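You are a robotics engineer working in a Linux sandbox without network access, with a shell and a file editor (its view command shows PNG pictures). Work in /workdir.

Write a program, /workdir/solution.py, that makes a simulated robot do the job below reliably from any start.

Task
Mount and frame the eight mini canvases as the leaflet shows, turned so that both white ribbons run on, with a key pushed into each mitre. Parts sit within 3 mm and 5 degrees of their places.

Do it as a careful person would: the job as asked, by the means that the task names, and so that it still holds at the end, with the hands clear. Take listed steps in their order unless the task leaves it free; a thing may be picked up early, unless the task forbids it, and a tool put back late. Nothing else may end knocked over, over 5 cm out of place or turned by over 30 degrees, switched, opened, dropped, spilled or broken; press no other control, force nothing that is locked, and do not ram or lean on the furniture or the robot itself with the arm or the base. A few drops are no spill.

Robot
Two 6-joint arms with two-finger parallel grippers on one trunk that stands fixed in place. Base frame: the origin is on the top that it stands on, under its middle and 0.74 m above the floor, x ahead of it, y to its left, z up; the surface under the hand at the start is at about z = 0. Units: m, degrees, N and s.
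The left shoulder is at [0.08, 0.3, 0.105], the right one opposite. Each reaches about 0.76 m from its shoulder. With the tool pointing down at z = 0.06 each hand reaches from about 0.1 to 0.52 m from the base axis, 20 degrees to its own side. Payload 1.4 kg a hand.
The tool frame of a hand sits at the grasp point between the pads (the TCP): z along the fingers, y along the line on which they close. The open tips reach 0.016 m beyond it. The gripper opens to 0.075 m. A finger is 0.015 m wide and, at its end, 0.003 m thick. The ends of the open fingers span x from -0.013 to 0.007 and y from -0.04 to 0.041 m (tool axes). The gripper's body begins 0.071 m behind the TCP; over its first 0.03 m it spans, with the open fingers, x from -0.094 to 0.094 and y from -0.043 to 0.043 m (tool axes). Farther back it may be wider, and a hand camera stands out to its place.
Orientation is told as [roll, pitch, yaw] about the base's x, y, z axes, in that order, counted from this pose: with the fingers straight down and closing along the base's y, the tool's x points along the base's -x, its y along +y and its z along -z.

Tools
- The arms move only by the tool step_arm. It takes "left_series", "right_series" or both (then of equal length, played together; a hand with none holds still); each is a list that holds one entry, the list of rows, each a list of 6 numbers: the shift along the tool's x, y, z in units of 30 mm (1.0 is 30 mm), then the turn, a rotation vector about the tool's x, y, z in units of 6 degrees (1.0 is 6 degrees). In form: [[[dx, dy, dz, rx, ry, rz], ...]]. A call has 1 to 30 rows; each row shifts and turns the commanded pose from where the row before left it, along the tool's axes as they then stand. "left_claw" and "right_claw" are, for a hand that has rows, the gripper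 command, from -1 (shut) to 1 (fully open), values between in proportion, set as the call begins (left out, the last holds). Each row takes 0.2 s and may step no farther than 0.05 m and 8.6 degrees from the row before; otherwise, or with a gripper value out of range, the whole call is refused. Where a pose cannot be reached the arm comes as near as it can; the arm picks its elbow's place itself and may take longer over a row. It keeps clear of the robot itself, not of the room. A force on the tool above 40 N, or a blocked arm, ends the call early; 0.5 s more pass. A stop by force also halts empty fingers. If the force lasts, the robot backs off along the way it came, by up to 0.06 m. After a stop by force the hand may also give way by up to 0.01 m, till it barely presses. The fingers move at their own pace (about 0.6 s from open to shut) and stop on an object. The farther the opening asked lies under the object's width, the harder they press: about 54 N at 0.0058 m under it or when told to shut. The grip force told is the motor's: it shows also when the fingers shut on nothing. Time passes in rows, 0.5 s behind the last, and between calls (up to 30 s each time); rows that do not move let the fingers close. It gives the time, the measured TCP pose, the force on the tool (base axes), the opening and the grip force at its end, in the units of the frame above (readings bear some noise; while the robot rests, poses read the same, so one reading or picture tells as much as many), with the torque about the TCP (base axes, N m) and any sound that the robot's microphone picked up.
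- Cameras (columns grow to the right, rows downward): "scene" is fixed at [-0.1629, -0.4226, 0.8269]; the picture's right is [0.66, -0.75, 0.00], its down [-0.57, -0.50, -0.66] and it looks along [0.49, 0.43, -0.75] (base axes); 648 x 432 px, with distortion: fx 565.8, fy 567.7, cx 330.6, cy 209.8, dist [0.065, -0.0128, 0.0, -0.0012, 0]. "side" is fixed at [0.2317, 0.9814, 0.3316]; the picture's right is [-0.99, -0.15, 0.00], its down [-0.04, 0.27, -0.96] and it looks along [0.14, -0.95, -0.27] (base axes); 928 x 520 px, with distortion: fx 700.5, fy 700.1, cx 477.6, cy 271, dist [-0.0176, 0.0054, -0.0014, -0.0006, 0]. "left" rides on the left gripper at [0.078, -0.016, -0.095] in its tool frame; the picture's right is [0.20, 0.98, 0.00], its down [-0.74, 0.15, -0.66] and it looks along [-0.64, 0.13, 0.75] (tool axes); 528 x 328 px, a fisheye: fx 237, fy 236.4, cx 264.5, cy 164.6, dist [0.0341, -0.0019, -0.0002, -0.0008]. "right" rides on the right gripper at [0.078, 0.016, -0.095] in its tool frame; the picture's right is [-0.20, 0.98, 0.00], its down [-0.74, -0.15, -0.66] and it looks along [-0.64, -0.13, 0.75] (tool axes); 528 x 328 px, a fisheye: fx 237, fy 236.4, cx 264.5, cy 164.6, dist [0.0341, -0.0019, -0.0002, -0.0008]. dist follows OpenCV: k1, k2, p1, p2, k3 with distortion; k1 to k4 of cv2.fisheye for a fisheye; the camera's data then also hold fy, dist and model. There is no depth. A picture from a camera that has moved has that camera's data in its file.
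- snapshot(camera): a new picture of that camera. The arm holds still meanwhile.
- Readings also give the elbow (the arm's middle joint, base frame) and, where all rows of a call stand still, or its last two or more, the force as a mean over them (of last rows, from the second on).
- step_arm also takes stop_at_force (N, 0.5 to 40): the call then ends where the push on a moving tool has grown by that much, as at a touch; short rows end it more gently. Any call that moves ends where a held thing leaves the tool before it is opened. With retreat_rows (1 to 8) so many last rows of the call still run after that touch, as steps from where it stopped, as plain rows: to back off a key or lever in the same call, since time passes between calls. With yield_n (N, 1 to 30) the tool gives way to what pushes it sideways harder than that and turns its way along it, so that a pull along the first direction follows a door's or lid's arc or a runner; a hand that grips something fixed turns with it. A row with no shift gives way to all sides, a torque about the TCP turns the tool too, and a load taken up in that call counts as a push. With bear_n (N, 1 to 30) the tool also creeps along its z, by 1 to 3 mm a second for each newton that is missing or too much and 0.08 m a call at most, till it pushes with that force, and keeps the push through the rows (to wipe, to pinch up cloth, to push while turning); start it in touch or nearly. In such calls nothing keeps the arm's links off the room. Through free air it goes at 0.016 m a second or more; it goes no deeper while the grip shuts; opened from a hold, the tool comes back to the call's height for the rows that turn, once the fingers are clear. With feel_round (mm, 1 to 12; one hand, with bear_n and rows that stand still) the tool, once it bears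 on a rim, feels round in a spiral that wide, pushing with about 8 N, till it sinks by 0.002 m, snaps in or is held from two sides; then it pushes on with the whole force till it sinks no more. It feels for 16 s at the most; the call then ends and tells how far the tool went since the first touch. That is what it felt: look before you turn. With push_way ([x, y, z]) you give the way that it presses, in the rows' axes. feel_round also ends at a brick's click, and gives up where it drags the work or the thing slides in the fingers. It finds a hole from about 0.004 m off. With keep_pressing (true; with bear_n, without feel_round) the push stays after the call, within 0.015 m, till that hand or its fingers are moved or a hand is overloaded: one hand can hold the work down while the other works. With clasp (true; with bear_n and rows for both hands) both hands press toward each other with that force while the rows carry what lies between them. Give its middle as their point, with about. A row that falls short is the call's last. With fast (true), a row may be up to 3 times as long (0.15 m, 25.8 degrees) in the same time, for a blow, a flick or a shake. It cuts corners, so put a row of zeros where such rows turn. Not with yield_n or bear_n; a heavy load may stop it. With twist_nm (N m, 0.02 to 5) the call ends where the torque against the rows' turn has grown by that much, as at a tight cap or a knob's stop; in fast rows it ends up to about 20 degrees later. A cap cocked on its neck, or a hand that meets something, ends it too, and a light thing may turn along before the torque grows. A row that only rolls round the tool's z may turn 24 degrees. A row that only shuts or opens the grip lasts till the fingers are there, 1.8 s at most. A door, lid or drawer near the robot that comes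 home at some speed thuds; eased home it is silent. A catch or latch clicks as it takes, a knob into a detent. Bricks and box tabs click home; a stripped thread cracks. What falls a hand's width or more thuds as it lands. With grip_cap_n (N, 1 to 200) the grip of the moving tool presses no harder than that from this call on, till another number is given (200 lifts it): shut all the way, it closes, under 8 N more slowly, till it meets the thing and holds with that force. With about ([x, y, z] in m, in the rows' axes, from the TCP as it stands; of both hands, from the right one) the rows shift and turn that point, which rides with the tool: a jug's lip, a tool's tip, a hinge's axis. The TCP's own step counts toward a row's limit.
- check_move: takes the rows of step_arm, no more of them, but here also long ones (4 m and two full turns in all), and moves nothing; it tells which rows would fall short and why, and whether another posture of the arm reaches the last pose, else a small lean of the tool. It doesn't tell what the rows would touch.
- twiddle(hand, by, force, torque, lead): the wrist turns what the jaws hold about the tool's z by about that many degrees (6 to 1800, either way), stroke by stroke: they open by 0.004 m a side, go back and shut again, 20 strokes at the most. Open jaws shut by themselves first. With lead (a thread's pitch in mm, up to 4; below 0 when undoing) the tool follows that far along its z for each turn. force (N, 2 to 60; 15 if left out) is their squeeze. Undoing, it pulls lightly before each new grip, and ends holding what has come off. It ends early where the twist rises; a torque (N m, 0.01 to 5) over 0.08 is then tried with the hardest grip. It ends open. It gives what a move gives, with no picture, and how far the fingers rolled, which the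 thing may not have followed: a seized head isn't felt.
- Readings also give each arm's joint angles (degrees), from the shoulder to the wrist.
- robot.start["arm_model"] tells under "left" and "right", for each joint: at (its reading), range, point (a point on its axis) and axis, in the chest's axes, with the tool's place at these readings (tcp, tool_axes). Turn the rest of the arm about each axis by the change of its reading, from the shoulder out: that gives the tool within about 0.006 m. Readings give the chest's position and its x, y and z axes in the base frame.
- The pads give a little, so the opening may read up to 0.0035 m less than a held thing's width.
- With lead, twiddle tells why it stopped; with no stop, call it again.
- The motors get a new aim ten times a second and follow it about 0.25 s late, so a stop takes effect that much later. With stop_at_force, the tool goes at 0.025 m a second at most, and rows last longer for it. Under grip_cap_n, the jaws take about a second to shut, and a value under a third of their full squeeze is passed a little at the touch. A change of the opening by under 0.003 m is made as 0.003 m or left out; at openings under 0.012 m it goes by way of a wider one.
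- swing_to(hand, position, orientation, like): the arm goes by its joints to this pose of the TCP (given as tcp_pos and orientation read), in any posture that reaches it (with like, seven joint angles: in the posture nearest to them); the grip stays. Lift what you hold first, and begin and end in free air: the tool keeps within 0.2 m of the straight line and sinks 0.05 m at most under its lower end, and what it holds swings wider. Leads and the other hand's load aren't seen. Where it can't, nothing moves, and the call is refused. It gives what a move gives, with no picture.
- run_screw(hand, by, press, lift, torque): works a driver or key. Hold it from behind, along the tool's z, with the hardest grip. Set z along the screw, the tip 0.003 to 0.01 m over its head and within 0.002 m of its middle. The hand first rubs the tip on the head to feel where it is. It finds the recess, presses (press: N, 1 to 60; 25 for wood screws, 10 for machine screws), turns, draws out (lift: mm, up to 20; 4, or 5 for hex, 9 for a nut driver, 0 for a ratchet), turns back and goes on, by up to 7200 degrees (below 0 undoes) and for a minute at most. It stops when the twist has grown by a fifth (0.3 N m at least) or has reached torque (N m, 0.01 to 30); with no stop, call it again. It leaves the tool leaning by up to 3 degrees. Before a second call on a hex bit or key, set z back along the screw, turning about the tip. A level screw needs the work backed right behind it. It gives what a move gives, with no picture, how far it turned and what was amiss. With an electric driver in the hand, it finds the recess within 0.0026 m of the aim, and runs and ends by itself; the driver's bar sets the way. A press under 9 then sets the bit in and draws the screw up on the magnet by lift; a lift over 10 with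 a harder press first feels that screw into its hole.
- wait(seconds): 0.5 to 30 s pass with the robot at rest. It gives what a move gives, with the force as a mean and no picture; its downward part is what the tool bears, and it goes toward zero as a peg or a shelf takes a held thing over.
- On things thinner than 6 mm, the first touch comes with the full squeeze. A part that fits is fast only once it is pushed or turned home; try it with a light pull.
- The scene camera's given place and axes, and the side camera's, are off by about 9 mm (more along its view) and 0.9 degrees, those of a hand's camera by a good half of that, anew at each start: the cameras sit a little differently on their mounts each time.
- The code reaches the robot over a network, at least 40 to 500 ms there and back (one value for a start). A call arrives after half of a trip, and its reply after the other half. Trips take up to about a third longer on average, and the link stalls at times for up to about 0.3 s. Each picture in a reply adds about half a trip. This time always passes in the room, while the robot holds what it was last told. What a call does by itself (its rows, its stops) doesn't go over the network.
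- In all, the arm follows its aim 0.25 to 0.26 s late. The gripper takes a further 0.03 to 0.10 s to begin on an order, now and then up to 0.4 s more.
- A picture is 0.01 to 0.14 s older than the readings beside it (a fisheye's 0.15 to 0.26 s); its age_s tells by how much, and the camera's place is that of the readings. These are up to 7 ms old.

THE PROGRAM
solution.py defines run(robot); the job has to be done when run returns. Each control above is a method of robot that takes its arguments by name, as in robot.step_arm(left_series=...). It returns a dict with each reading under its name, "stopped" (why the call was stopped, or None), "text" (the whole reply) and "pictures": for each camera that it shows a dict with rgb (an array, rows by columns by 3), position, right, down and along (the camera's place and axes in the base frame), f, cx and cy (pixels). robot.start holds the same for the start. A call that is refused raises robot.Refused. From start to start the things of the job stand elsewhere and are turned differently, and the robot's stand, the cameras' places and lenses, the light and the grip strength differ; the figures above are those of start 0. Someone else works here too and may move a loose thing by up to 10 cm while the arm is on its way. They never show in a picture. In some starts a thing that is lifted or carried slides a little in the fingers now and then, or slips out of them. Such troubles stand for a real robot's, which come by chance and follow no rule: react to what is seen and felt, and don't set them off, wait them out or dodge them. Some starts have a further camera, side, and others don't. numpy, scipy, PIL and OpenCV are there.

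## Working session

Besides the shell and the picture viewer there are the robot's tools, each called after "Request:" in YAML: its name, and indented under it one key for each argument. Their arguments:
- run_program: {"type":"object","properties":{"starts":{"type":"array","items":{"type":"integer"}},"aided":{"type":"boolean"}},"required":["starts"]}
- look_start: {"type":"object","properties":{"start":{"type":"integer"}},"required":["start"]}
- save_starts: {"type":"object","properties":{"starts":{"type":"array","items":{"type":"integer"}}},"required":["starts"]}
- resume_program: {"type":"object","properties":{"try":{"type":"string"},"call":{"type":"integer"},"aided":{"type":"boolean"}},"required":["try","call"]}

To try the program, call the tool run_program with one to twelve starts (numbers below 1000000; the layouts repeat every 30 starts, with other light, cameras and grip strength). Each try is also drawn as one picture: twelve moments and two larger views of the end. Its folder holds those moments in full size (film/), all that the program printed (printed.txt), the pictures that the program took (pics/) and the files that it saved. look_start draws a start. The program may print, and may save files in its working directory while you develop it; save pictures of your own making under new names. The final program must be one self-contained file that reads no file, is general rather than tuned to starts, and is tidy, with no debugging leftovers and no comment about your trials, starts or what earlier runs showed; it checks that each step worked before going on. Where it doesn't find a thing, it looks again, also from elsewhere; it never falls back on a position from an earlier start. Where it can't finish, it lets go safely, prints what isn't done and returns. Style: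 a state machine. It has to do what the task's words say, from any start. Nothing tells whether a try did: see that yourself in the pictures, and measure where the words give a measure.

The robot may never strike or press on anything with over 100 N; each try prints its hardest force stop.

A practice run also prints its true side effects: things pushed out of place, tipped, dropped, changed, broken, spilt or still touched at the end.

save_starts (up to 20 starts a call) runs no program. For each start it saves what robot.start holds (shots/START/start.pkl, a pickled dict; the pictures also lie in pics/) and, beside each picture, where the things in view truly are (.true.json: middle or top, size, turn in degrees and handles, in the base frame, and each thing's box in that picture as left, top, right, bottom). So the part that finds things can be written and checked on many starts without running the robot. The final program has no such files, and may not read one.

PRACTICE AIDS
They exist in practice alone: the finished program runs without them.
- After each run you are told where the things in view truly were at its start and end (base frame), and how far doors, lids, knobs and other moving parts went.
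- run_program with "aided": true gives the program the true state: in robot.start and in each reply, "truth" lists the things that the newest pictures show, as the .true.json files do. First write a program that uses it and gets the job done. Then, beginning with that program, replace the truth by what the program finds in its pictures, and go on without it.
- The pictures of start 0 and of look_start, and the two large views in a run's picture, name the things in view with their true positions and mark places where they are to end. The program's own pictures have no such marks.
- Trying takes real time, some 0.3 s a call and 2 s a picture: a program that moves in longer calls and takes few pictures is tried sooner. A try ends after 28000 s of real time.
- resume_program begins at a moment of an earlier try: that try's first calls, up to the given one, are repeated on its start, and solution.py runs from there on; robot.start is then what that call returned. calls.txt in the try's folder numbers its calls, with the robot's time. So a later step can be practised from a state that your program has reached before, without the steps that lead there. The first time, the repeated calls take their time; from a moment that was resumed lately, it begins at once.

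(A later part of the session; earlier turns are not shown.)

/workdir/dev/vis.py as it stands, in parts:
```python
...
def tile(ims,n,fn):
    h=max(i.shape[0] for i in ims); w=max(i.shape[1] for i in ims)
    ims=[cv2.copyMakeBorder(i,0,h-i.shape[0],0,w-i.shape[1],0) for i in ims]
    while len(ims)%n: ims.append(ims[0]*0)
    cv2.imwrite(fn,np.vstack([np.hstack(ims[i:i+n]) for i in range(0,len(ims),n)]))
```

```bash
cd /workdir && cat dev/kin0.py dev/base1.py src/a_geometry.py src/c_vision.py dev/vis.py
```

```text
import numpy as np
from scipy.spatial.transform import Rotation as Rot
R0=np.diag([-1.,1.,-1.])
def ori2R(o): return Rot.from_euler('xyz',o,degrees=True).as_matrix()@R0
def R2ori(R): return Rot.from_matrix(R@R0).as_euler('xyz',degrees=True)
def Rx(a): c,s=np.cos(a),np.sin(a); return np.array([[1,0,0],[0,c,-s],[0,s,c]])
def Ry(a): c,s=np.cos(a),np.sin(a); return np.array([[c,0,s],[0,1,0],[-s,0,c]])
def Rz(a): c,s=np.cos(a),np.sin(a); return np.array([[c,-s,0],[s,c,0],[0,0,1]])
G=np.array([0.06,0.3,0.02,0.105,0.264,0.245,0.06,0.074,0.044,0.0,0.1663])
def fk(q,sg,G=G):
    """q rad (6), sg=+1 left, -1 right"""
    R=Rz(-sg*q[0]); p=np.array([G[0],sg*G[1],G[3]])+R@[G[2],0,0]
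    R=R@Ry(q[1]); p=p+R@[0,0,G[4]]
    R=R@Ry(q[2]); p=p+R@[-G[6],0,G[5]]
    R=R@Ry(q[3]); p=p+R@[0,0,G[7]]
    R=R@Rx(-sg*(q[4]-np.pi/2))@Rz(-sg*q[5])
    return p+R@G[8:11],R
QMIN=np.radians([-148,-88,2,-88,2,-118.]); QMAX=np.radians([173,118,175,88,178,118.])
def ik(p,R,sg):
    W=p-R@G[8:11]
    dx,dy=W[0]-G[0],W[1]-sg*G[1]
    yaw=np.arctan2(dy,dx); r=np.hypot(dx,dy)-G[2]; h=W[2]-G[3]
    M=Rz(-yaw)@R
    z=M[:,2]
    b=-np.arcsin(np.clip(z[1],-1,1)); a=np.arctan2(z[0],z[2])%(2*np.pi)
    N=(Ry(a)@Rx(b)).T@M; c=np.arctan2(N[1,0],N[0,0])
    r-=G[7]*np.sin(a); h-=G[7]*np.cos(a)
    l2=np.hypot(G[5],G[6]); off=np.arctan2(G[6],G[5])
    ce=(r*r+h*h-G[4]**2-l2**2)/(2*G[4]*l2)
    if abs(ce)>1: return None
    e=np.arccos(ce); q2=np.arctan2(r,h)-np.arctan2(l2*np.sin(e),G[4]+l2*np.cos(e)); q3=e+off
    return np.array([-sg*yaw,q2,q3,a-q2-q3,np.pi/2-sg*b,-sg*c])
class Cam:
    def __init__(s,d,R=None,p=None):
        s.d=d; s.rgb=d.get('rgb')
        if R is None:
            R=np.array([d['right'],d['down'],d['along']]).T; U,_,Vt=np.linalg.svd(R); R=U@Vt
        s.R=R; s.p=np.array(d['position'],float) if p is None else p
        s.f=np.array([d['f'],d['fy']]); s.c=np.array([d['cx'],d['cy']]); s.k=np.array(d['dist'],float); s.fish=d['model']=='fisheye'
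    def pc(s,X):
        x,y,z=X[...,0],X[...,1],X[...,2]; k=s.k
        if s.fish:
            r=np.hypot(x,y)+1e-12; t=np.arctan2(r,z); t2=t*t
            m=t*(1+t2*(k[0]+t2*(k[1]+t2*(k[2]+t2*k[3]))))/r
            return np.stack([x*m,y*m],-1)*s.f+s.c
        z=np.maximum(z,1e-6); x=np.clip(x/z,-2,2); y=np.clip(y/z,-2,2); r2=x*x+y*y; m=1+r2*(k[0]+r2*(k[1]+r2*k[4]))
        return np.stack([x*m+2*k[2]*x*y+k[3]*(r2+2*x*x),y*m+k[2]*(r2+2*y*y)+2*k[3]*x*y],-1)*s.f+s.c
    def proj(s,P): return s.pc((np.asarray(P)-s.p)@s.R)
    def rayc(s,uv):
        n=(np.asarray(uv,float)-s.c)/s.f; k=s.k
        if s.fish:
            rd=np.linalg.norm(n,axis=-1)+1e-12; t=rd.copy()
            for _ in range(8):
                t2=t*t; t=rd/(1+t2*(k[0]+t2*(k[1]+t2*(k[2]+t2*k[3]))))
            return np.concatenate([n*(np.sin(t)/rd)[...,None],np.cos(t)[...,None]],-1)
        X=np.concatenate([n,np.ones_like(n[...,:1])],-1)
        for _ in range(8): X[...,:2]-=(s.pc(X)-s.c)/s.f-n
        return X/np.linalg.norm(X,axis=-1,keepdims=True)
    def ray(s,uv): return s.rayc(uv)@s.R.T
    def hit(s,uv,z):
        d=s.ray(uv); return s.p+d*((z-s.p[2])/d[...,2])[...,None]
    def top(s,x0,x1,y0,y1,z,res,interp=1):
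        import cv2
        xs=np.arange(x1,x0,-res); ys=np.arange(y1,y0,-res)
        P=np.stack([*np.meshgrid(xs,ys,indexing='ij'),np.full((len(xs),len(ys)),z)],-1)
        uv=s.proj(P).astype(np.float32)
        return cv2.remap(s.rgb,uv[...,0],uv[...,1],interp)
import time, pickle
LOG=[]; OUT=open("out.txt","w")
SG={'left':1,'right':-1}
def strip(r): return {k:v for k,v in r.items() if k not in('text',)}
def row(a,b):
    return [float(x) for x in np.r_[a[1].T@(b[0]-a[0])/0.03,np.degrees(Rot.from_matrix(a[1].T@b[1]).as_rotvec())/6]]
class Rob:
    def __init__(s,robot):
        s.robot=robot; s.q={}; s.u={}; s.read(robot.start)
        for k in SG: s.u[k]=ik(np.array(robot.start[k+'_tcp_pos']),ori2R(robot.start[k+'_orientation']),SG[k])
    def read(s,r):
        s.last=r
        for k in SG: s.q[k]=np.radians(np.delete(r[k+'_joint angles'],2))
    def play(s,paths,tag='',claw={},**kw):
        a={}
        for k,P in paths.items():
            ps=[fk(u,SG[k]) for u in [s.u[k]]+list(P)]
            a[k+'_series']=[[row(ps[i],ps[i+1]) for i in range(len(P))]]
            if k in claw: a[k+'_claw']=claw[k]
        r=s.robot.step_arm(**a,**kw)
        for k,P in paths.items(): s.u[k]=P[-1].copy()
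        s.read(r); s.log(tag,paths)
        return r
    def log(s,tag,ks):
        r=s.last
        for k in ks: print(tag,k,r["time_s"],"q-u",np.round(np.degrees(s.q[k]-s.u[k]),2),"F",r.get(k+"_mean force",r[k+"_ft_force"]),r[k+"_moment"],r["stopped"],file=OUT,flush=True)
        LOG.append(dict(kind='move',tag=tag,u={k:v.copy() for k,v in s.u.items()},r=strip(r)))
    def go(s,goals,tag='',hold=0,step=0.03,**kw):
        n=1
        for k,u in goals.items():
            a,b=fk(s.u[k],SG[k]),fk(u,SG[k])
            n=max(n,int(np.ceil(np.linalg.norm(a[0]-b[0])/step*1.2)),int(np.ceil(np.abs(np.degrees(u-s.u[k])).max()/4)))
        P={k:[s.u[k]+(u-s.u[k])*(i+1)/n for i in range(n)]+[u]*hold for k,u in goals.items()}
        m=n+hold
        for i in range(0,m,30): r=s.play({k:v[i:i+30] for k,v in P.items()},tag,**kw)
        return r
    def swing(s,k,u,tag='swing'):
        p,R=fk(u,SG[k])
        r=s.robot.swing_to(hand=k,position=[float(x) for x in p],orientation=[float(x) for x in R2ori(R)])
        s.u[k]=u.copy(); s.read(r); s.log(tag,[k]); return r
    def snap(s,cam,tag=''):
        r=s.robot.snapshot(camera=cam)
        LOG.append(dict(kind='snap',tag=tag,cam=cam,u={k:v.copy() for k,v in s.u.items()},r=strip(r),prev={k:v for k,v in strip(s.last).items() if k!='pictures'}))
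        return r
def save(): pickle.dump(LOG,open('log.pkl','wb'))
def Q(k,p,o): return ik(np.array(p,float),ori2R(o),SG[k])
import itertools

import cv2
import numpy as np
from scipy.spatial import ConvexHull
from scipy.spatial.transform import Rotation

MM = 1e-3
DEG = np.pi / 180


# --------------------------------------------------------------------------------------
# Rigid motions (4 x 4 matrices)
# --------------------------------------------------------------------------------------

def pose(position=(0, 0, 0), rotation=None):
    T = np.eye(4)
    T[:3, 3] = position
    if rotation is not None:
        T[:3, :3] = rotation
    return T


def turn(axis, angle):
    """A turn about the x (0), y (1) or z (2) axis."""
    T = np.eye(4)
    i, j = (axis + 1) % 3, (axis + 2) % 3
    T[i, i] = T[j, j] = np.cos(angle)
    T[j, i] = np.sin(angle)
    T[i, j] = -T[j, i]
    return T


def shift(x=0.0, y=0.0, z=0.0):
    return pose((x, y, z))


def flat(x, y, yaw, z=0.0):
    """A level pose."""
    return shift(x, y, z) @ turn(2, yaw)


def inv(T):
    return pose(-T[:3, :3].T @ T[:3, 3], T[:3, :3].T)


def apply(T, points):
    return np.asarray(points) @ T[:3, :3].T + T[:3, 3]


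def from_vector(v):
    """A pose from a shift and a rotation vector."""
    return pose(v[:3], cv2.Rodrigues(np.array(v[3:6], float))[0])


def to_vector(T):
    return np.r_[T[:3, 3], Rotation.from_matrix(T[:3, :3]).as_rotvec()]


def yaw_of(T):
    return np.arctan2(T[1, 0] - T[0, 1], T[0, 0] + T[1, 1])


def tilt_of(T):
    return np.arccos(np.clip(T[2, 2], -1, 1))


def wrap(angle, period=2 * np.pi):
    return (angle + period / 2) % period - period / 2


def unit(v):
    return v / (np.linalg.norm(v, axis=-1, keepdims=True) + 1e-12)


def cross_matrix(v):
    return np.array([[0, -v[2], v[1]], [v[2], 0, -v[0]], [-v[1], v[0], 0]])


def carry_over(T):
    """Takes a small motion, told in the frame T, to the frame that T is given in."""
    A = np.zeros((6, 6))
    A[:3, :3] = A[3:, 3:] = T[:3, :3]
    A[:3, 3:] = cross_matrix(T[:3, 3]) @ T[:3, :3]
    return A


def spread(shifts_mm, turns_deg):
    """The covariance of a small motion with these standard deviations."""
    return np.diag(np.r_[np.broadcast_to(shifts_mm, 3) * MM, np.broadcast_to(turns_deg, 3) * DEG] ** 2)


def orthonormal(M):
    U, _, Vt = np.linalg.svd(M)
    return U @ Vt


# --------------------------------------------------------------------------------------
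# Pictures, and fitting solid models to their edges
# --------------------------------------------------------------------------------------

class Picture:
    """One picture with its lens. `pose` is where the camera is taken to be."""

    def __init__(self, data):
        self.rgb = np.asarray(data["rgb"], np.float32)
        axes = np.array([data["right"], data["down"], data["along"]], float).T
        self.pose = pose(data["position"], orthonormal(axes))
        self.focal = np.array([data["f"], data.get("fy", data["f"])], float)
        self.centre = np.array([data["cx"], data["cy"]], float)
        self.dist = np.array(data.get("dist", np.zeros(5)), float)
        self.fisheye = data.get("model") == "fisheye"
        self.size = np.array(self.rgb.shape[1::-1])
        self.slopes = {}

    def project(self, points):
        """Pixels of points in the camera's axes."""
        x, y, z, k = points[..., 0], points[..., 1], points[..., 2], self.dist
        if self.fisheye:
            r = np.hypot(x, y) + 1e-12
            t = np.arctan2(r, z)
            s = np.minimum(t * t, 2.5)
            m = t * (1 + s * (k[0] + s * (k[1] + s * (k[2] + s * k[3])))) / r
            return np.stack([x * m, y * m], -1) * self.focal + self.centre
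        z = np.maximum(z, 1e-6)
        x, y = np.clip(x / z, -1.8, 1.8), np.clip(y / z, -1.8, 1.8)
        s = x * x + y * y
        m = 1 + np.minimum(s, 2) * (k[0] + np.minimum(s, 2) * (k[1] + s * k[4]))
        u = x * m + 2 * k[2] * x * y + k[3] * (s + 2 * x * x)
        v = y * m + 2 * k[3] * x * y + k[2] * (s + 2 * y * y)
        return np.stack([u, v], -1) * self.focal + self.centre

    def rays(self, pixels):
        """Unit rays, in the camera's axes, through pixels."""
        n, k = (np.asarray(pixels, float) - self.centre) / self.focal, self.dist
        if self.fisheye:
            t = r = np.linalg.norm(n, axis=-1, keepdims=True) + 1e-12
            for _ in range(4):
                s = np.minimum(t * t, 2.5)
                t = r / (1 + s * (k[0] + s * (k[1] + s * (k[2] + s * k[3]))))
            return np.concatenate([n * np.sin(t) / r, np.cos(t)], -1)
        rays = np.concatenate([n, np.ones_like(n[..., :1])], -1)
        for _ in range(6):
            rays[..., :2] -= (self.project(rays) - self.centre) / self.focal - n
        return unit(rays)

    def pixels(self, points):
        """Pixels of points in the base frame."""
        return self.project(apply(inv(self.pose), points))

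    def inside(self, pixels, margin=3):
        ok = ((pixels >= margin) & (pixels <= self.size - 1 - margin)).all(-1)
        if self.fisheye:
            ok &= np.linalg.norm(pixels - self.centre, axis=-1) < self.size[0] / 2 - 6 - margin
        return ok

    def sample(self, pixels, image=None):
        """Colours at an array (rows, columns, 2) of pixels."""
        pixels = pixels.astype(np.float32)
        return cv2.remap(self.rgb if image is None else image, pixels[..., 0], pixels[..., 1],
                         cv2.INTER_LINEAR, borderMode=cv2.BORDER_REPLICATE)

    def slope(self, blur):
        """The colours' gradients along columns and rows."""
        if blur not in self.slopes:
            soft = cv2.GaussianBlur(self.rgb, (0, 0), blur)
            self.slopes[blur] = [cv2.Sobel(soft, -1, a, 1 - a, ksize=1) * (1.25 * blur) for a in (1, 0)]
        return self.slopes[blur]


class Convex:
    """A convex solid of one material."""

    def __init__(self, corners, material):
        self.corners = np.array(corners, float)
        planes = np.unique(ConvexHull(self.corners).equations.round(7), axis=0)
        self.normals, self.offsets = planes[:, :3], planes[:, 3]
        self.middle = (self.corners.min(0) + self.corners.max(0)) / 2
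        self.radius = np.linalg.norm(self.corners - self.middle, axis=1).max()
        self.material = material

    def hit(self, origin, rays):
        """Which rays meet the solid, how far away, and the normals there."""
        to_middle = self.middle - origin
        gap = to_middle @ to_middle - self.radius ** 2
        near = np.flatnonzero(rays @ to_middle > np.sqrt(gap)) if gap > 0 else np.arange(len(rays))
        rate = rays[near] @ self.normals.T
        depth = -(self.normals @ origin + self.offsets) / np.where(rate == 0, 1e-12, rate)
        entering = np.where(rate < 0, depth, -np.inf)
        enter, leave = entering.max(1), np.where(rate < 0, np.inf, depth).min(1)
        met = (enter < leave) & (enter > 0)
        return near[met], enter[met], self.normals[entering[met].argmax(1)]


class Shape:
    """Convex solids, and points with directions along the edges that pictures can show."""

    def __init__(self):
        self.solids = []
        self.points = np.zeros((0, 3))
        self.tangents = np.zeros((0, 3))

    def solid(self, corners, material):
        self.solids.append(Convex(corners, material))

    def edge(self, a, b, spacing):
        a, b = np.array(a, float), np.array(b, float)
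        n = max(1, int(round(np.linalg.norm(b - a) / spacing)))
        self.points = np.vstack([self.points, a + np.outer((np.arange(n) + 1) / (n + 1), b - a)])
        self.tangents = np.vstack([self.tangents, np.tile(unit(b - a), (n, 1))])

    def ring(self, outline, z, spacing):
        for a, b in zip(outline, np.roll(outline, -1, 0)):
            self.edge((*a, z), (*b, z), spacing)

    def prism(self, outline, bottom, top, material, spacing=None):
        """An upright prism; with a spacing, its edges are looked for."""
        self.solid([(*c, z) for c in outline for z in (bottom, top)], material)
        if spacing:
            self.ring(outline, bottom, spacing)
            self.ring(outline, top, spacing)
            for corner in outline:
                self.edge((*corner, bottom), (*corner, top), spacing)


def rectangle(half_x, half_y, x=0.0, y=0.0):
    return np.array([(1, 1), (-1, 1), (-1, -1), (1, -1)]) * (half_x, half_y) + (x, y)


def circle(radius, x=0.0, y=0.0, corners=12):
    a = np.arange(corners) * 2 * np.pi / corners
    return np.stack([x + radius * np.cos(a), y + radius * np.sin(a)], 1)


def look_along(camera, rays, things):
    """Casts rays (camera's axes) at (shape, pose) things on the table. Gives depths and colours."""
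    rays = rays @ camera[:3, :3].T
    depth = np.where(rays[:, 2] < -0.02, -camera[2, 3] / np.minimum(rays[:, 2], -0.02), 9.0)
    colours = np.tile(np.array(MATERIALS["table"][0], np.float32), (len(rays), 1))
    for shape, T in things:
        origin, local = apply(inv(T), camera[:3, 3]), rays @ T[:3, :3]
        for solid in shape.solids:
            index, far, normals = solid.hit(origin, local)
            nearer = far < np.where(colours[index, 0] == MATERIALS["table"][0][0], 9.0, depth[index])
            up = np.clip(normals[nearer] @ T[2, :3], 0, 1)[:, None] ** 2
            top, side = MATERIALS[solid.material]
            depth[index[nearer]] = far[nearer]
            colours[index[nearer]] = up * top + (1 - up) * side
    return depth, colours


PROFILE = np.arange(-3.25, 3.3, 0.5)


class Outline:
    """The edges of a shape that should show in a picture, each with its step in colour."""

    def __init__(self, picture, shape, T, others):
        seen = inv(picture.pose) @ T
        points, tangents = apply(seen, shape.points), shape.tangents @ seen[:3, :3].T
        pixels = picture.project(points)
        along = picture.project(points + 1e-4 * tangents) - pixels
        things = [(shape, T)] + list(others)
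        length = np.linalg.norm(along, axis=1) / 1e-4 * np.linalg.norm(points, axis=1)
        keep = np.flatnonzero(picture.inside(pixels) & (length > 0.25 * picture.focal[0]))
        depth, _ = look_along(picture.pose, unit(points[keep]), things)
        on_table = apply(T, shape.points[keep])[:, 2] < 0.02
        _, colours = look_along(picture.pose, unit(points[keep]), things)
        on_table &= colours[:, 0] == MATERIALS["table"][0][0]
        keep = keep[(depth > np.linalg.norm(points[keep], axis=1) - 0.6 * MM) | on_table]
        normals = unit(along[keep])[:, ::-1] * (1, -1)
        across = pixels[keep, None] + PROFILE[:, None] * normals[:, None]
        _, colours = look_along(picture.pose, picture.rays(across.reshape(-1, 2)), things)
        colours = colours.reshape(len(keep), len(PROFILE), 3)
        middle = len(PROFILE) // 2
        step = colours[:, middle] - colours[:, middle - 1]
        contrast = np.linalg.norm(step, axis=1)
        hue = unit(step + CHROMA * (step - step.mean(1, keepdims=True)))
        steps = np.einsum("npc,nc->np", np.diff(colours, axis=1), hue)
        places = PROFILE[1:] - 0.25
        fine = np.linspace(-2, 2, 41)
        blurred = steps @ np.exp(-0.5 * ((places[:, None] - fine) / 1.15) ** 2)
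        bias = fine[blurred.argmax(1)]
        good = (contrast > 12) & (abs(bias) < 1.5) & (blurred.max(1) > 10)
        self.points, self.pixels = shape.points[keep][good], pixels[keep][good]
        self.normals, self.hue, self.bias = normals[good], hue[good], bias[good]
        self.strength = blurred.max(1)[good]
        self.noise = 0.35 + 0.6 * abs(self.bias) + 6 / self.strength

    def scores(self, picture, pixels, blur):
        """How well the picture shows the edges at (trials, edges, 2) pixels, from 0 to 1."""
        dx, dy = (picture.sample(pixels, g) for g in picture.slope(blur))
        step = np.einsum("tnc,nc->tn", dx * self.normals[:, :1] + dy * self.normals[:, 1:], self.hue)
        return np.clip(step / (0.6 * self.strength + 5), -0.3, 1).mean(1)

    def search(self, picture, pixels, reach):
        """The offsets of the best edge near each pixel, and how strong these edges are."""
        offsets = np.arange(-reach - 2, reach + 2.1, 0.5)
        across = pixels[:, None] + offsets[:, None] * self.normals[:, None]
        aside = self.normals[:, None, ::-1] * (1, -1)
        colours = sum(picture.sample(across + s * aside) for s in (-1, 0, 1)) / 3
        values = np.einsum("npc,nc->np", colours, self.hue)
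        rise = (values[:, 3:] + values[:, 2:-1] - values[:, 1:-2] - values[:, :-3]) * 1.3
        places = offsets[1:-2] + 0.25
        left, mid, right = rise[:, :-2], rise[:, 1:-1], rise[:, 2:]
        worth = np.minimum(mid / self.strength[:, None], 0.8)
        worth *= np.exp(-0.5 * ((places[1:-1] - self.bias[:, None]) / reach) ** 2)
        worth[(mid < left) | (mid < right)] = -1
        rows, best = np.arange(len(pixels)), worth.argmax(1)
        left, mid, right = left[rows, best], mid[rows, best], right[rows, best]
        fraction = np.clip((left - right) / np.minimum(left - 2 * mid + right, -1e-6), -1, 1)
        found = (worth[rows, best] > 0) & (mid > np.maximum(5, 0.2 * self.strength))
        return places[1:-1][best] + 0.25 * fraction - self.bias, found


class Fit:
    """A shape's pose, refined from a guess with a covariance (in the shape's own axes)."""

    def __init__(self, picture, shape, guess, covariance, others=(), start=None, reaches=(4, 2.5, 1.5, 1.5)):
        self.pose = guess if start is None else start
        self.share, self.count, self.information = 0.0, 0, np.zeros((6, 6))
        prior = np.linalg.inv(covariance)
        for reach in reaches:
            self.outline = outline = Outline(picture, shape, self.pose, others)
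            if len(outline.points) < 6:
                break
            offsets, found = outline.search(picture, outline.pixels, reach)
            targets = np.einsum("nc,nc->n", outline.pixels, outline.normals) + offsets
            for scale in (reach, reach / 1.5, reach / 2):
                misses, slopes = self.misses(picture, outline, targets)
                weights = found / outline.noise ** 2 / (1 + (misses / (0.5 * scale)) ** 2) ** 2
                self.information = 0.5 * slopes.T @ (slopes * weights[:, None])
                pull = 0.5 * slopes.T @ (weights * misses) - prior @ to_vector(inv(guess) @ self.pose)
                self.pose = self.pose @ from_vector(np.linalg.solve(self.information + prior, pull))
            self.errors = np.where(found, self.misses(picture, outline, targets)[0], 9.0)
            self.count = int((abs(self.errors) < 0.9).sum())
            self.share = self.count / len(found)
        self.covariance = np.linalg.inv(self.information + prior)

    def misses(self, picture, outline, targets):
        seen = inv(picture.pose) @ self.pose
        points = apply(seen, outline.points)
        moved = points + 1e-5 * np.vstack([np.zeros(3), seen[:3, :3].T])[:, None]
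        places = np.einsum("knc,nc->kn", picture.project(moved), outline.normals)
        slopes = (places[1:] - places[0]).T / 1e-5
        return targets - places[0], np.hstack([slopes, np.cross(outline.points, slopes)])


import pickle,sys
def load(*names,**over):
    g={'__name__':'m'}
    for n in names: exec(compile(open(f'/workdir/src/{n}.py').read(),n,'exec'),g)
    return g
import cv2,numpy as np
def draw(pic,fits,scale=3,crop=None,gamma=.7):
    im=(255*(np.clip(pic.rgb,0,255)/255)**gamma).astype(np.uint8)
    im=cv2.resize(im,None,fx=scale,fy=scale,interpolation=cv2.INTER_CUBIC)
    for f in fits:
        o=getattr(f,'outline',f); px=o.pixels
        if hasattr(f,'pose'): px=pic.pixels(o.points@f.pose[:3,:3].T+f.pose[:3,3])
        er=getattr(f,'errors',np.zeros(len(px)))
        if len(er)!=len(px): er=np.zeros(len(px))+9
        for p,e in zip(px,er):
            cv2.circle(im,tuple(int(v) for v in np.round(((p+.5)*scale-.5)*16)),20,(0,255,0) if abs(e)<.9 else (255,0,0),-1,cv2.LINE_AA,4)
    if crop: im=im[max(0,int(crop[1]*scale)):int(crop[3]*scale),max(0,int(crop[0]*scale)):int(crop[2]*scale)]
    return np.ascontiguousarray(im[...,::-1])
def tile(ims,n,fn):
    h=max(i.shape[0] for i in ims); w=max(i.shape[1] for i in ims)
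    ims=[cv2.copyMakeBorder(i,0,h-i.shape[0],0,w-i.shape[1],0) for i in ims]
    while len(ims)%n: ims.append(ims[0]*0)
    cv2.imwrite(fn,np.vstack([np.hstack(ims[i:i+n]) for i in range(0,len(ims),n)]))
```

View /workdir/start0/pics/000_scene.png

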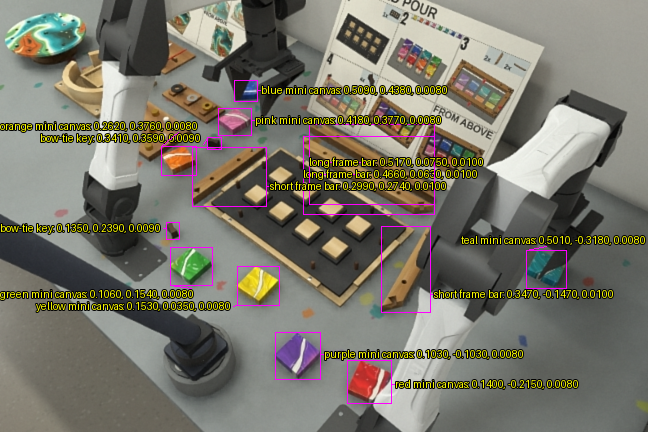

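```bash
cd /workdir && cat solution.py | tail -70; ls runs/004_start0/pics runs/006_start0/pics | head -120; cat dev/layouts.py dev/t5.py
```

```text
        LOG.append(dict(kind='move',tag=tag,u={k:v.copy() for k,v in s.u.items()},r=strip(r)))
    def go(s,goals,tag='',hold=0,step=0.03,**kw):
        n=1
        for k,u in goals.items():
            a,b=fk(s.u[k],SG[k]),fk(u,SG[k])
            n=max(n,int(np.ceil(np.linalg.norm(a[0]-b[0])/step*1.2)),int(np.ceil(np.abs(np.degrees(u-s.u[k])).max()/4)))
        P={k:[s.u[k]+(u-s.u[k])*(i+1)/n for i in range(n)]+[u]*hold for k,u in goals.items()}
        m=n+hold
        for i in range(0,m,30): r=s.play({k:v[i:i+30] for k,v in P.items()},tag,**kw)
        return r
    def swing(s,k,u,tag='swing'):
        p,R=fk(u,SG[k])
        r=s.robot.swing_to(hand=k,position=[float(x) for x in p],orientation=[float(x) for x in R2ori(R)])
        s.u[k]=u.copy(); s.read(r); s.log(tag,[k]); return r
    def snap(s,cam,tag=''):
        r=s.robot.snapshot(camera=cam)
        LOG.append(dict(kind='snap',tag=tag,cam=cam,u={k:v.copy() for k,v in s.u.items()},r=strip(r),prev={k:v for k,v in strip(s.last).items() if k!='pictures'}))
        return r
def save(): pickle.dump(LOG,open('log.pkl','wb'))
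def Q(k,p,o): return ik(np.array(p,float),ori2R(o),SG[k])
SPH=np.array([[0,.04,.012,.006],[0,-.04,.012,.006],[-.05,.06,-.05,.03],[-.05,-.06,-.05,.03],[-.044,0,-.11,.075],[.085,0,-.1,.035],[-.044,0,-.1663,.06]])
def spheres(u,sg):
    p,R=fk(u,sg); S=[(p+R@s[:3],s[3]) for s in SPH]
    A=Rz(-sg*u[0]); sh=np.array([.06,.3*sg,.105])+A@[.02,0,0]; el=sh+A@Ry(u[1])@[0,0,.264]; w=el+A@Ry(u[1]+u[2])@[-.06,0,.245]
    return S+[(el,.06),(w,.06)]
def clear(u,sg,bx,by,zmin=.055):
    if u is None or (u<QMIN+.06).any() or (u>QMAX-.06).any() or u[2]<np.radians(30): return False
    for i,(c,r) in enumerate(spheres(u,sg)):
        if c[2]-r<zmin or c[1]-r<by-.58: return False
        if (c[0]-bx-.24)*.82-c[2]*.57>-r-.025 or c[0]+r>bx+.39: return False
        if c[0]-r<.09 and abs(c[1])<r+.09: return False
        if i<7 and np.hypot(c[0]-.06,c[1]-.3*sg)<r+.075: return False
        if np.hypot(c[0]-.06,c[1]+.3*sg)<r+.25: return False
    return True
def pathok(a,b,sg,bx,by,**k): return all(clear(a+(b-a)*t,sg,bx,by,**k) for t in np.linspace(0.1,1,12))
ST={-0.1629:(.32,.06),-0.0198:(.32,-.02),-0.055:(.32,.175),-0.2042:(.32,-.32),0.2777:(.32,-.12),-0.2856:(.32,.025)}
def run(robot):
    try:
        B=Rob(robot); bx,by=ST[round(float(robot.start['pictures']['scene']['position'][0]),4)]
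        rng=np.random.default_rng(int(by*1000)%977)
        park={'left':Q('left',[.13,.52,.15],[0,-10,70]),'right':Q('right',[.2,-.46,.15],[0,-10,-50]) if by<.07 else Q('right',[.22,-.3,.15],[0,-10,0])}
        B.go({k:Q(k,[.36,.28*SG[k],.16],[0,-8,0]) for k in SG}) if B.q['left'][0]>-.3 else None
        B.go(park,'park',hold=1)
        for c in(1,.33,-.33,-.68,-1,1):
            B.go(park,'claw',hold=2,claw={k:c for k in SG}); B.snap('left','claw'); B.snap('right','claw')
        B.snap('scene','park'); B.snap('side','park')
        if by==.06:
            for a in(-110,-90,-45,0,45,90,110):
                B.go({'left':Q('left',[.235,.63,.13],[0,0,62])*[1,1,1,1,1,0]+[0,0,0,0,0,np.radians(a-28)] if abs(a-28)<115 else B.u['left']},'show',hold=1,claw={'left':1 if a<=0 else -.33}); B.snap('side','show')
            B.go({'left':park['left']},claw={'left':1})
        for k in SG:
            sg=SG[k]
            if abs(by-.3*sg)>.55: continue
            home=Q(k,[.30,.3*sg,.15],[0,-8,0]); B.go({k:home})
            n=0
            for it in range(40000):
                p=[rng.uniform(.12,.52),by+rng.uniform(-.36,.36),rng.uniform(.075,.2)]
                R=Rz(rng.uniform(-np.pi,np.pi))@Ry(np.radians(rng.uniform(-30,15)))@Rx(np.radians(rng.normal(0,6)))@R0
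                u=ik(np.array(p),R,sg)
                if not clear(u,sg,bx,by) or np.abs(u-B.u[k]).max()>1.5: continue
                c=Cam(robot.start['pictures'][k]); p0,Ra=np.array(robot.start[k+'_tcp_pos']),ori2R(robot.start[k+'_orientation'])
                c.p=np.array(p)+R@Ra.T@(c.p-p0); c.R=R@Ra.T@c.R
                uv=c.proj(np.array([[bx+i*.031,by+j*.031,.03] for i in(-1,1) for j in(-3,-1,1,3)]))
                if ((uv[:,1]>15)&(uv[:,1]<150)&(abs(uv[:,0]-264)<200)).sum()<6: continue
                if not pathok(B.u[k],u,sg,bx,by): continue
                B.go({k:u},'view',hold=2); B.snap(k,'view'); n+=1
                if n>=26 and pathok(u,home,sg,bx,by): break
            B.go({k:home}); B.go({k:park[k]})
    finally:
        save()
runs/004_start0/pics:
000_left.json
000_left.png
000_right.json
000_right.png
000_scene.json
000_scene.png
000_side.json
000_side.png
005_left.json
005_left.png
010_left.json
010_left.png
012_left.json
012_left.png
014_left.json
014_left.png
081_left.json
081_left.png
084_left.json
084_left.png
085_side.json
085_side.png
086_scene.json
086_scene.png
088_left.json
088_left.png
090_left.json
090_left.png

runs/006_start0/pics:
000_left.json
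000_left.png
000_right.json
000_right.png
000_scene.json
000_scene.png
000_side.json
000_side.png
005_left.json
005_left.png
006_right.json
006_right.png
008_left.json
008_left.png
009_right.json
009_right.png
011_left.json
011_left.png
012_right.json
012_right.png
015_left.json
015_left.png
016_right.json
016_right.png
018_left.json
018_left.png
019_right.json
019_right.png
022_left.json
022_left.png
023_right.json
023_right.png
024_scene.json
024_scene.png
025_side.json
025_side.png
027_side.json
027_side.png
029_side.json
029_side.png
032_side.json
032_side.png
034_side.json
034_side.png
037_side.json
037_side.png
039_side.json
039_side.png
042_side.json
042_side.png
048_left.json
048_left.png
050_left.json
050_left.png
053_left.json
053_left.png
055_left.json
055_left.png
058_left.json
058_left.png
061_left.json
061_left.png
063_left.json
063_left.png
066_left.json
066_left.png
068_left.json
068_left.png
071_left.json
071_left.png
073_left.json
073_left.png
076_left.json
076_left.png
078_left.json
078_left.png
081_left.json
081_left.png
083_left.json
083_left.png
086_left.json
086_left.png
088_left.json
088_left.png
091_left.json
091_left.png
093_left.json
093_left.png
096_left.json
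import json,glob,numpy as np
def layout(s):
    th={}
    for f in glob.glob(f'/workdir/shots/{s}/pics/*.true.json'):
        for t in json.load(open(f))['things']: th[(t['name'],tuple(t['centre']))]=t
    return [t for k,t in sorted(th.items())]
BY={0:.06,1:-.115,2:-.12,3:.17,4:.055,5:-.32,6:-.02,7:-.32,8:-.12,9:-.02,10:-.02,11:-.32,12:.025,13:-.12,14:-.02,15:-.02,16:.08,17:-.22,18:-.22,19:.025,20:.175,21:.075,22:-.12,23:.125,24:.175,25:.175,26:-.12,27:.025,28:-.02,29:-.32}
if __name__=='__main__':
  for s in range(30):
    o=[]
    for t in layout(s):
        c=np.array(t['centre'][:2]); d=[np.linalg.norm(c-[.06,y]) for y in(.3,-.3)]
        if min(d)>0.52 or min(d)<0.2: o.append('%s %.2f/%.2f'%(t['name'][:4],*d))
    print(s,BY[s],' | '.join(o))
import sys; sys.path.insert(0,'dev')
from vis import *; from kin0 import ori2R
globals().update(load('a_geometry','c_vision'))
np.set_printoptions(suppress=True,linewidth=200,precision=2)
M=[]
for s in range(30):
    d=pickle.load(open(f'shots/{s}/start.pkl','rb'))
    M.append([inv(pose(d[k+'_tcp_pos'],ori2R(d[k+'_orientation'])))@Picture(d['pictures'][k]).pose for k in('left','right')])
M=np.array(M); np.set_printoptions(precision=5); print(M.mean(0)); print(M.std(0).max())
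np.set_printoptions(precision=1)
C=M.mean(0)[1]; pic=Picture(d['pictures']['right'])
def tri(a,b,sg):
    ra,rb=[C[:3,:3]@pic.rays((np.array(v)+.5)/3-.5+(60,90)) for v in(a,b)]
    oa,ob=C[:3,3]-[0,sg*.0375,0],C[:3,3]
    t=np.linalg.lstsq(np.stack([ra,-rb],1),ob-oa,rcond=None)[0]
    return (oa+t[0]*ra)*1e3,(ob+t[1]*rb)*1e3
for n,a,b,sg in [('tip-',(405,152),(597,114),-1),('kink-',(335,255),(557,222),-1),('sh-',(183,440),(415,435),-1),('base-',(150,535),(397,540),-1),('cor-',(135,567),(382,592),-1),('basein-',(247,533),(555,533),-1),
   ('tip+',(816,80),(607,113),1),('kink+',(893,162),(641,200),1),('sh+',(1130,360),(813,428),1),('base+',(1158,418),(823,490),1),('basein+',(1003,458),(625,520),1)]: print(n,*tri(a,b,sg))
for n,a,y in [('bt-',(428,190),-.0375),('be-',(462,540),-.0375),('bm-',(445,380),-.0375),('bt+',(808,115),.0375),('be+',(885,582),.0375)]:
    r=C[:3,:3]@pic.rays((np.array(a)+.5)/3-.5+(60,90)); print(n,(C[:3,3]+r*(y-C[1,3])/r[1])*1e3)
```

```bash
cd /workdir && cat > dev/m.py <<'E'
import sys,cv2,numpy as np
sys.path.insert(0,'/workdir/dev')
from vis import tile
n=int(sys.argv[1]); s=float(sys.argv[2])
ims=[]
for f in sys.argv[3:]:
    im=cv2.imread(f); im=(255*(im/255.)**.75).astype(np.uint8)
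    im=cv2.resize(im,None,fx=s,fy=s,interpolation=cv2.INTER_CUBIC); cv2.putText(im,f.split('/')[-1][:-4],(4,14),0,.5,(0,255,255),1); ims.append(im)
tile(ims,n,'/workdir/v/a.png')
E
python dev/m.py 2 1.7 runs/004_start0/pics/{005,010,012,014,081,084}_left.png
```

```text
(no output)
```

View /workdir/v/a.png

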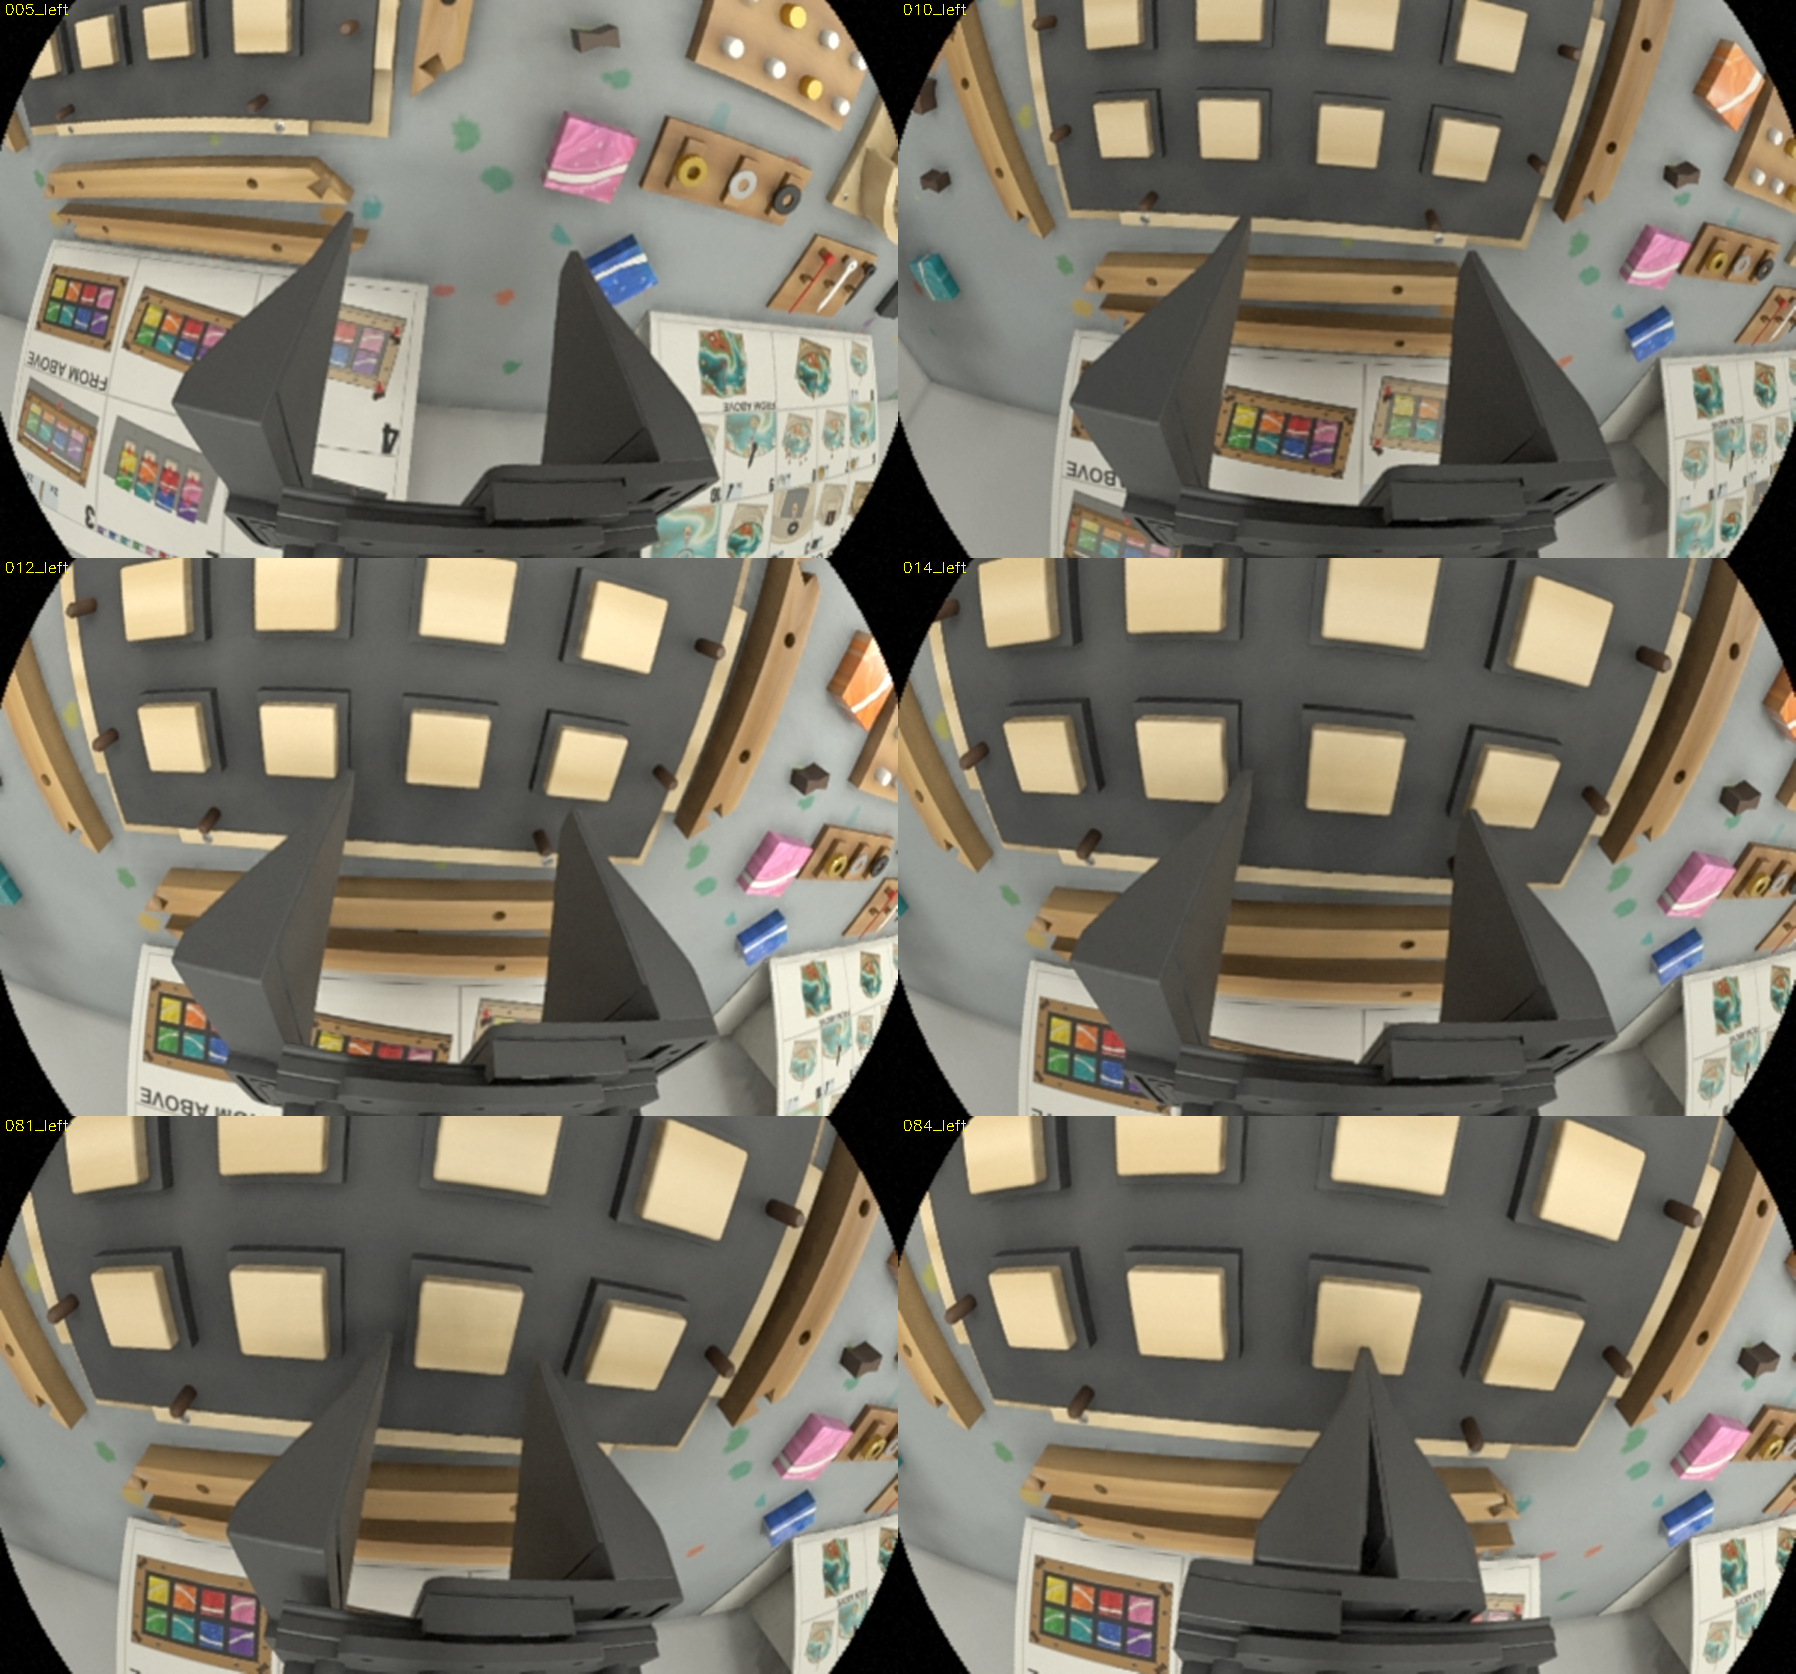

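```bash
cd /workdir && python - <<'E'
import cv2,numpy as np,sys
sys.path.insert(0,'dev')
from vis import tile
def z(f,c,s=7):
    im=cv2.imread(f)[c[1]:c[3],c[0]:c[2]]; im=(255*(im/255.)**.6).astype(np.uint8); return cv2.resize(im,None,fx=s,fy=s,interpolation=cv2.INTER_CUBIC)
tile([z('runs/004_start0/pics/081_left.png',(320,0,528,190),5),z('runs/004_start0/pics/081_left.png',(0,0,208,190),5),z('runs/004_start0/pics/005_left.png',(0,0,208,150),5),z('runs/004_start0/pics/005_left.png',(200,0,408,150),5)],2,'v/a.png')
E
```

```text
(no output)
```

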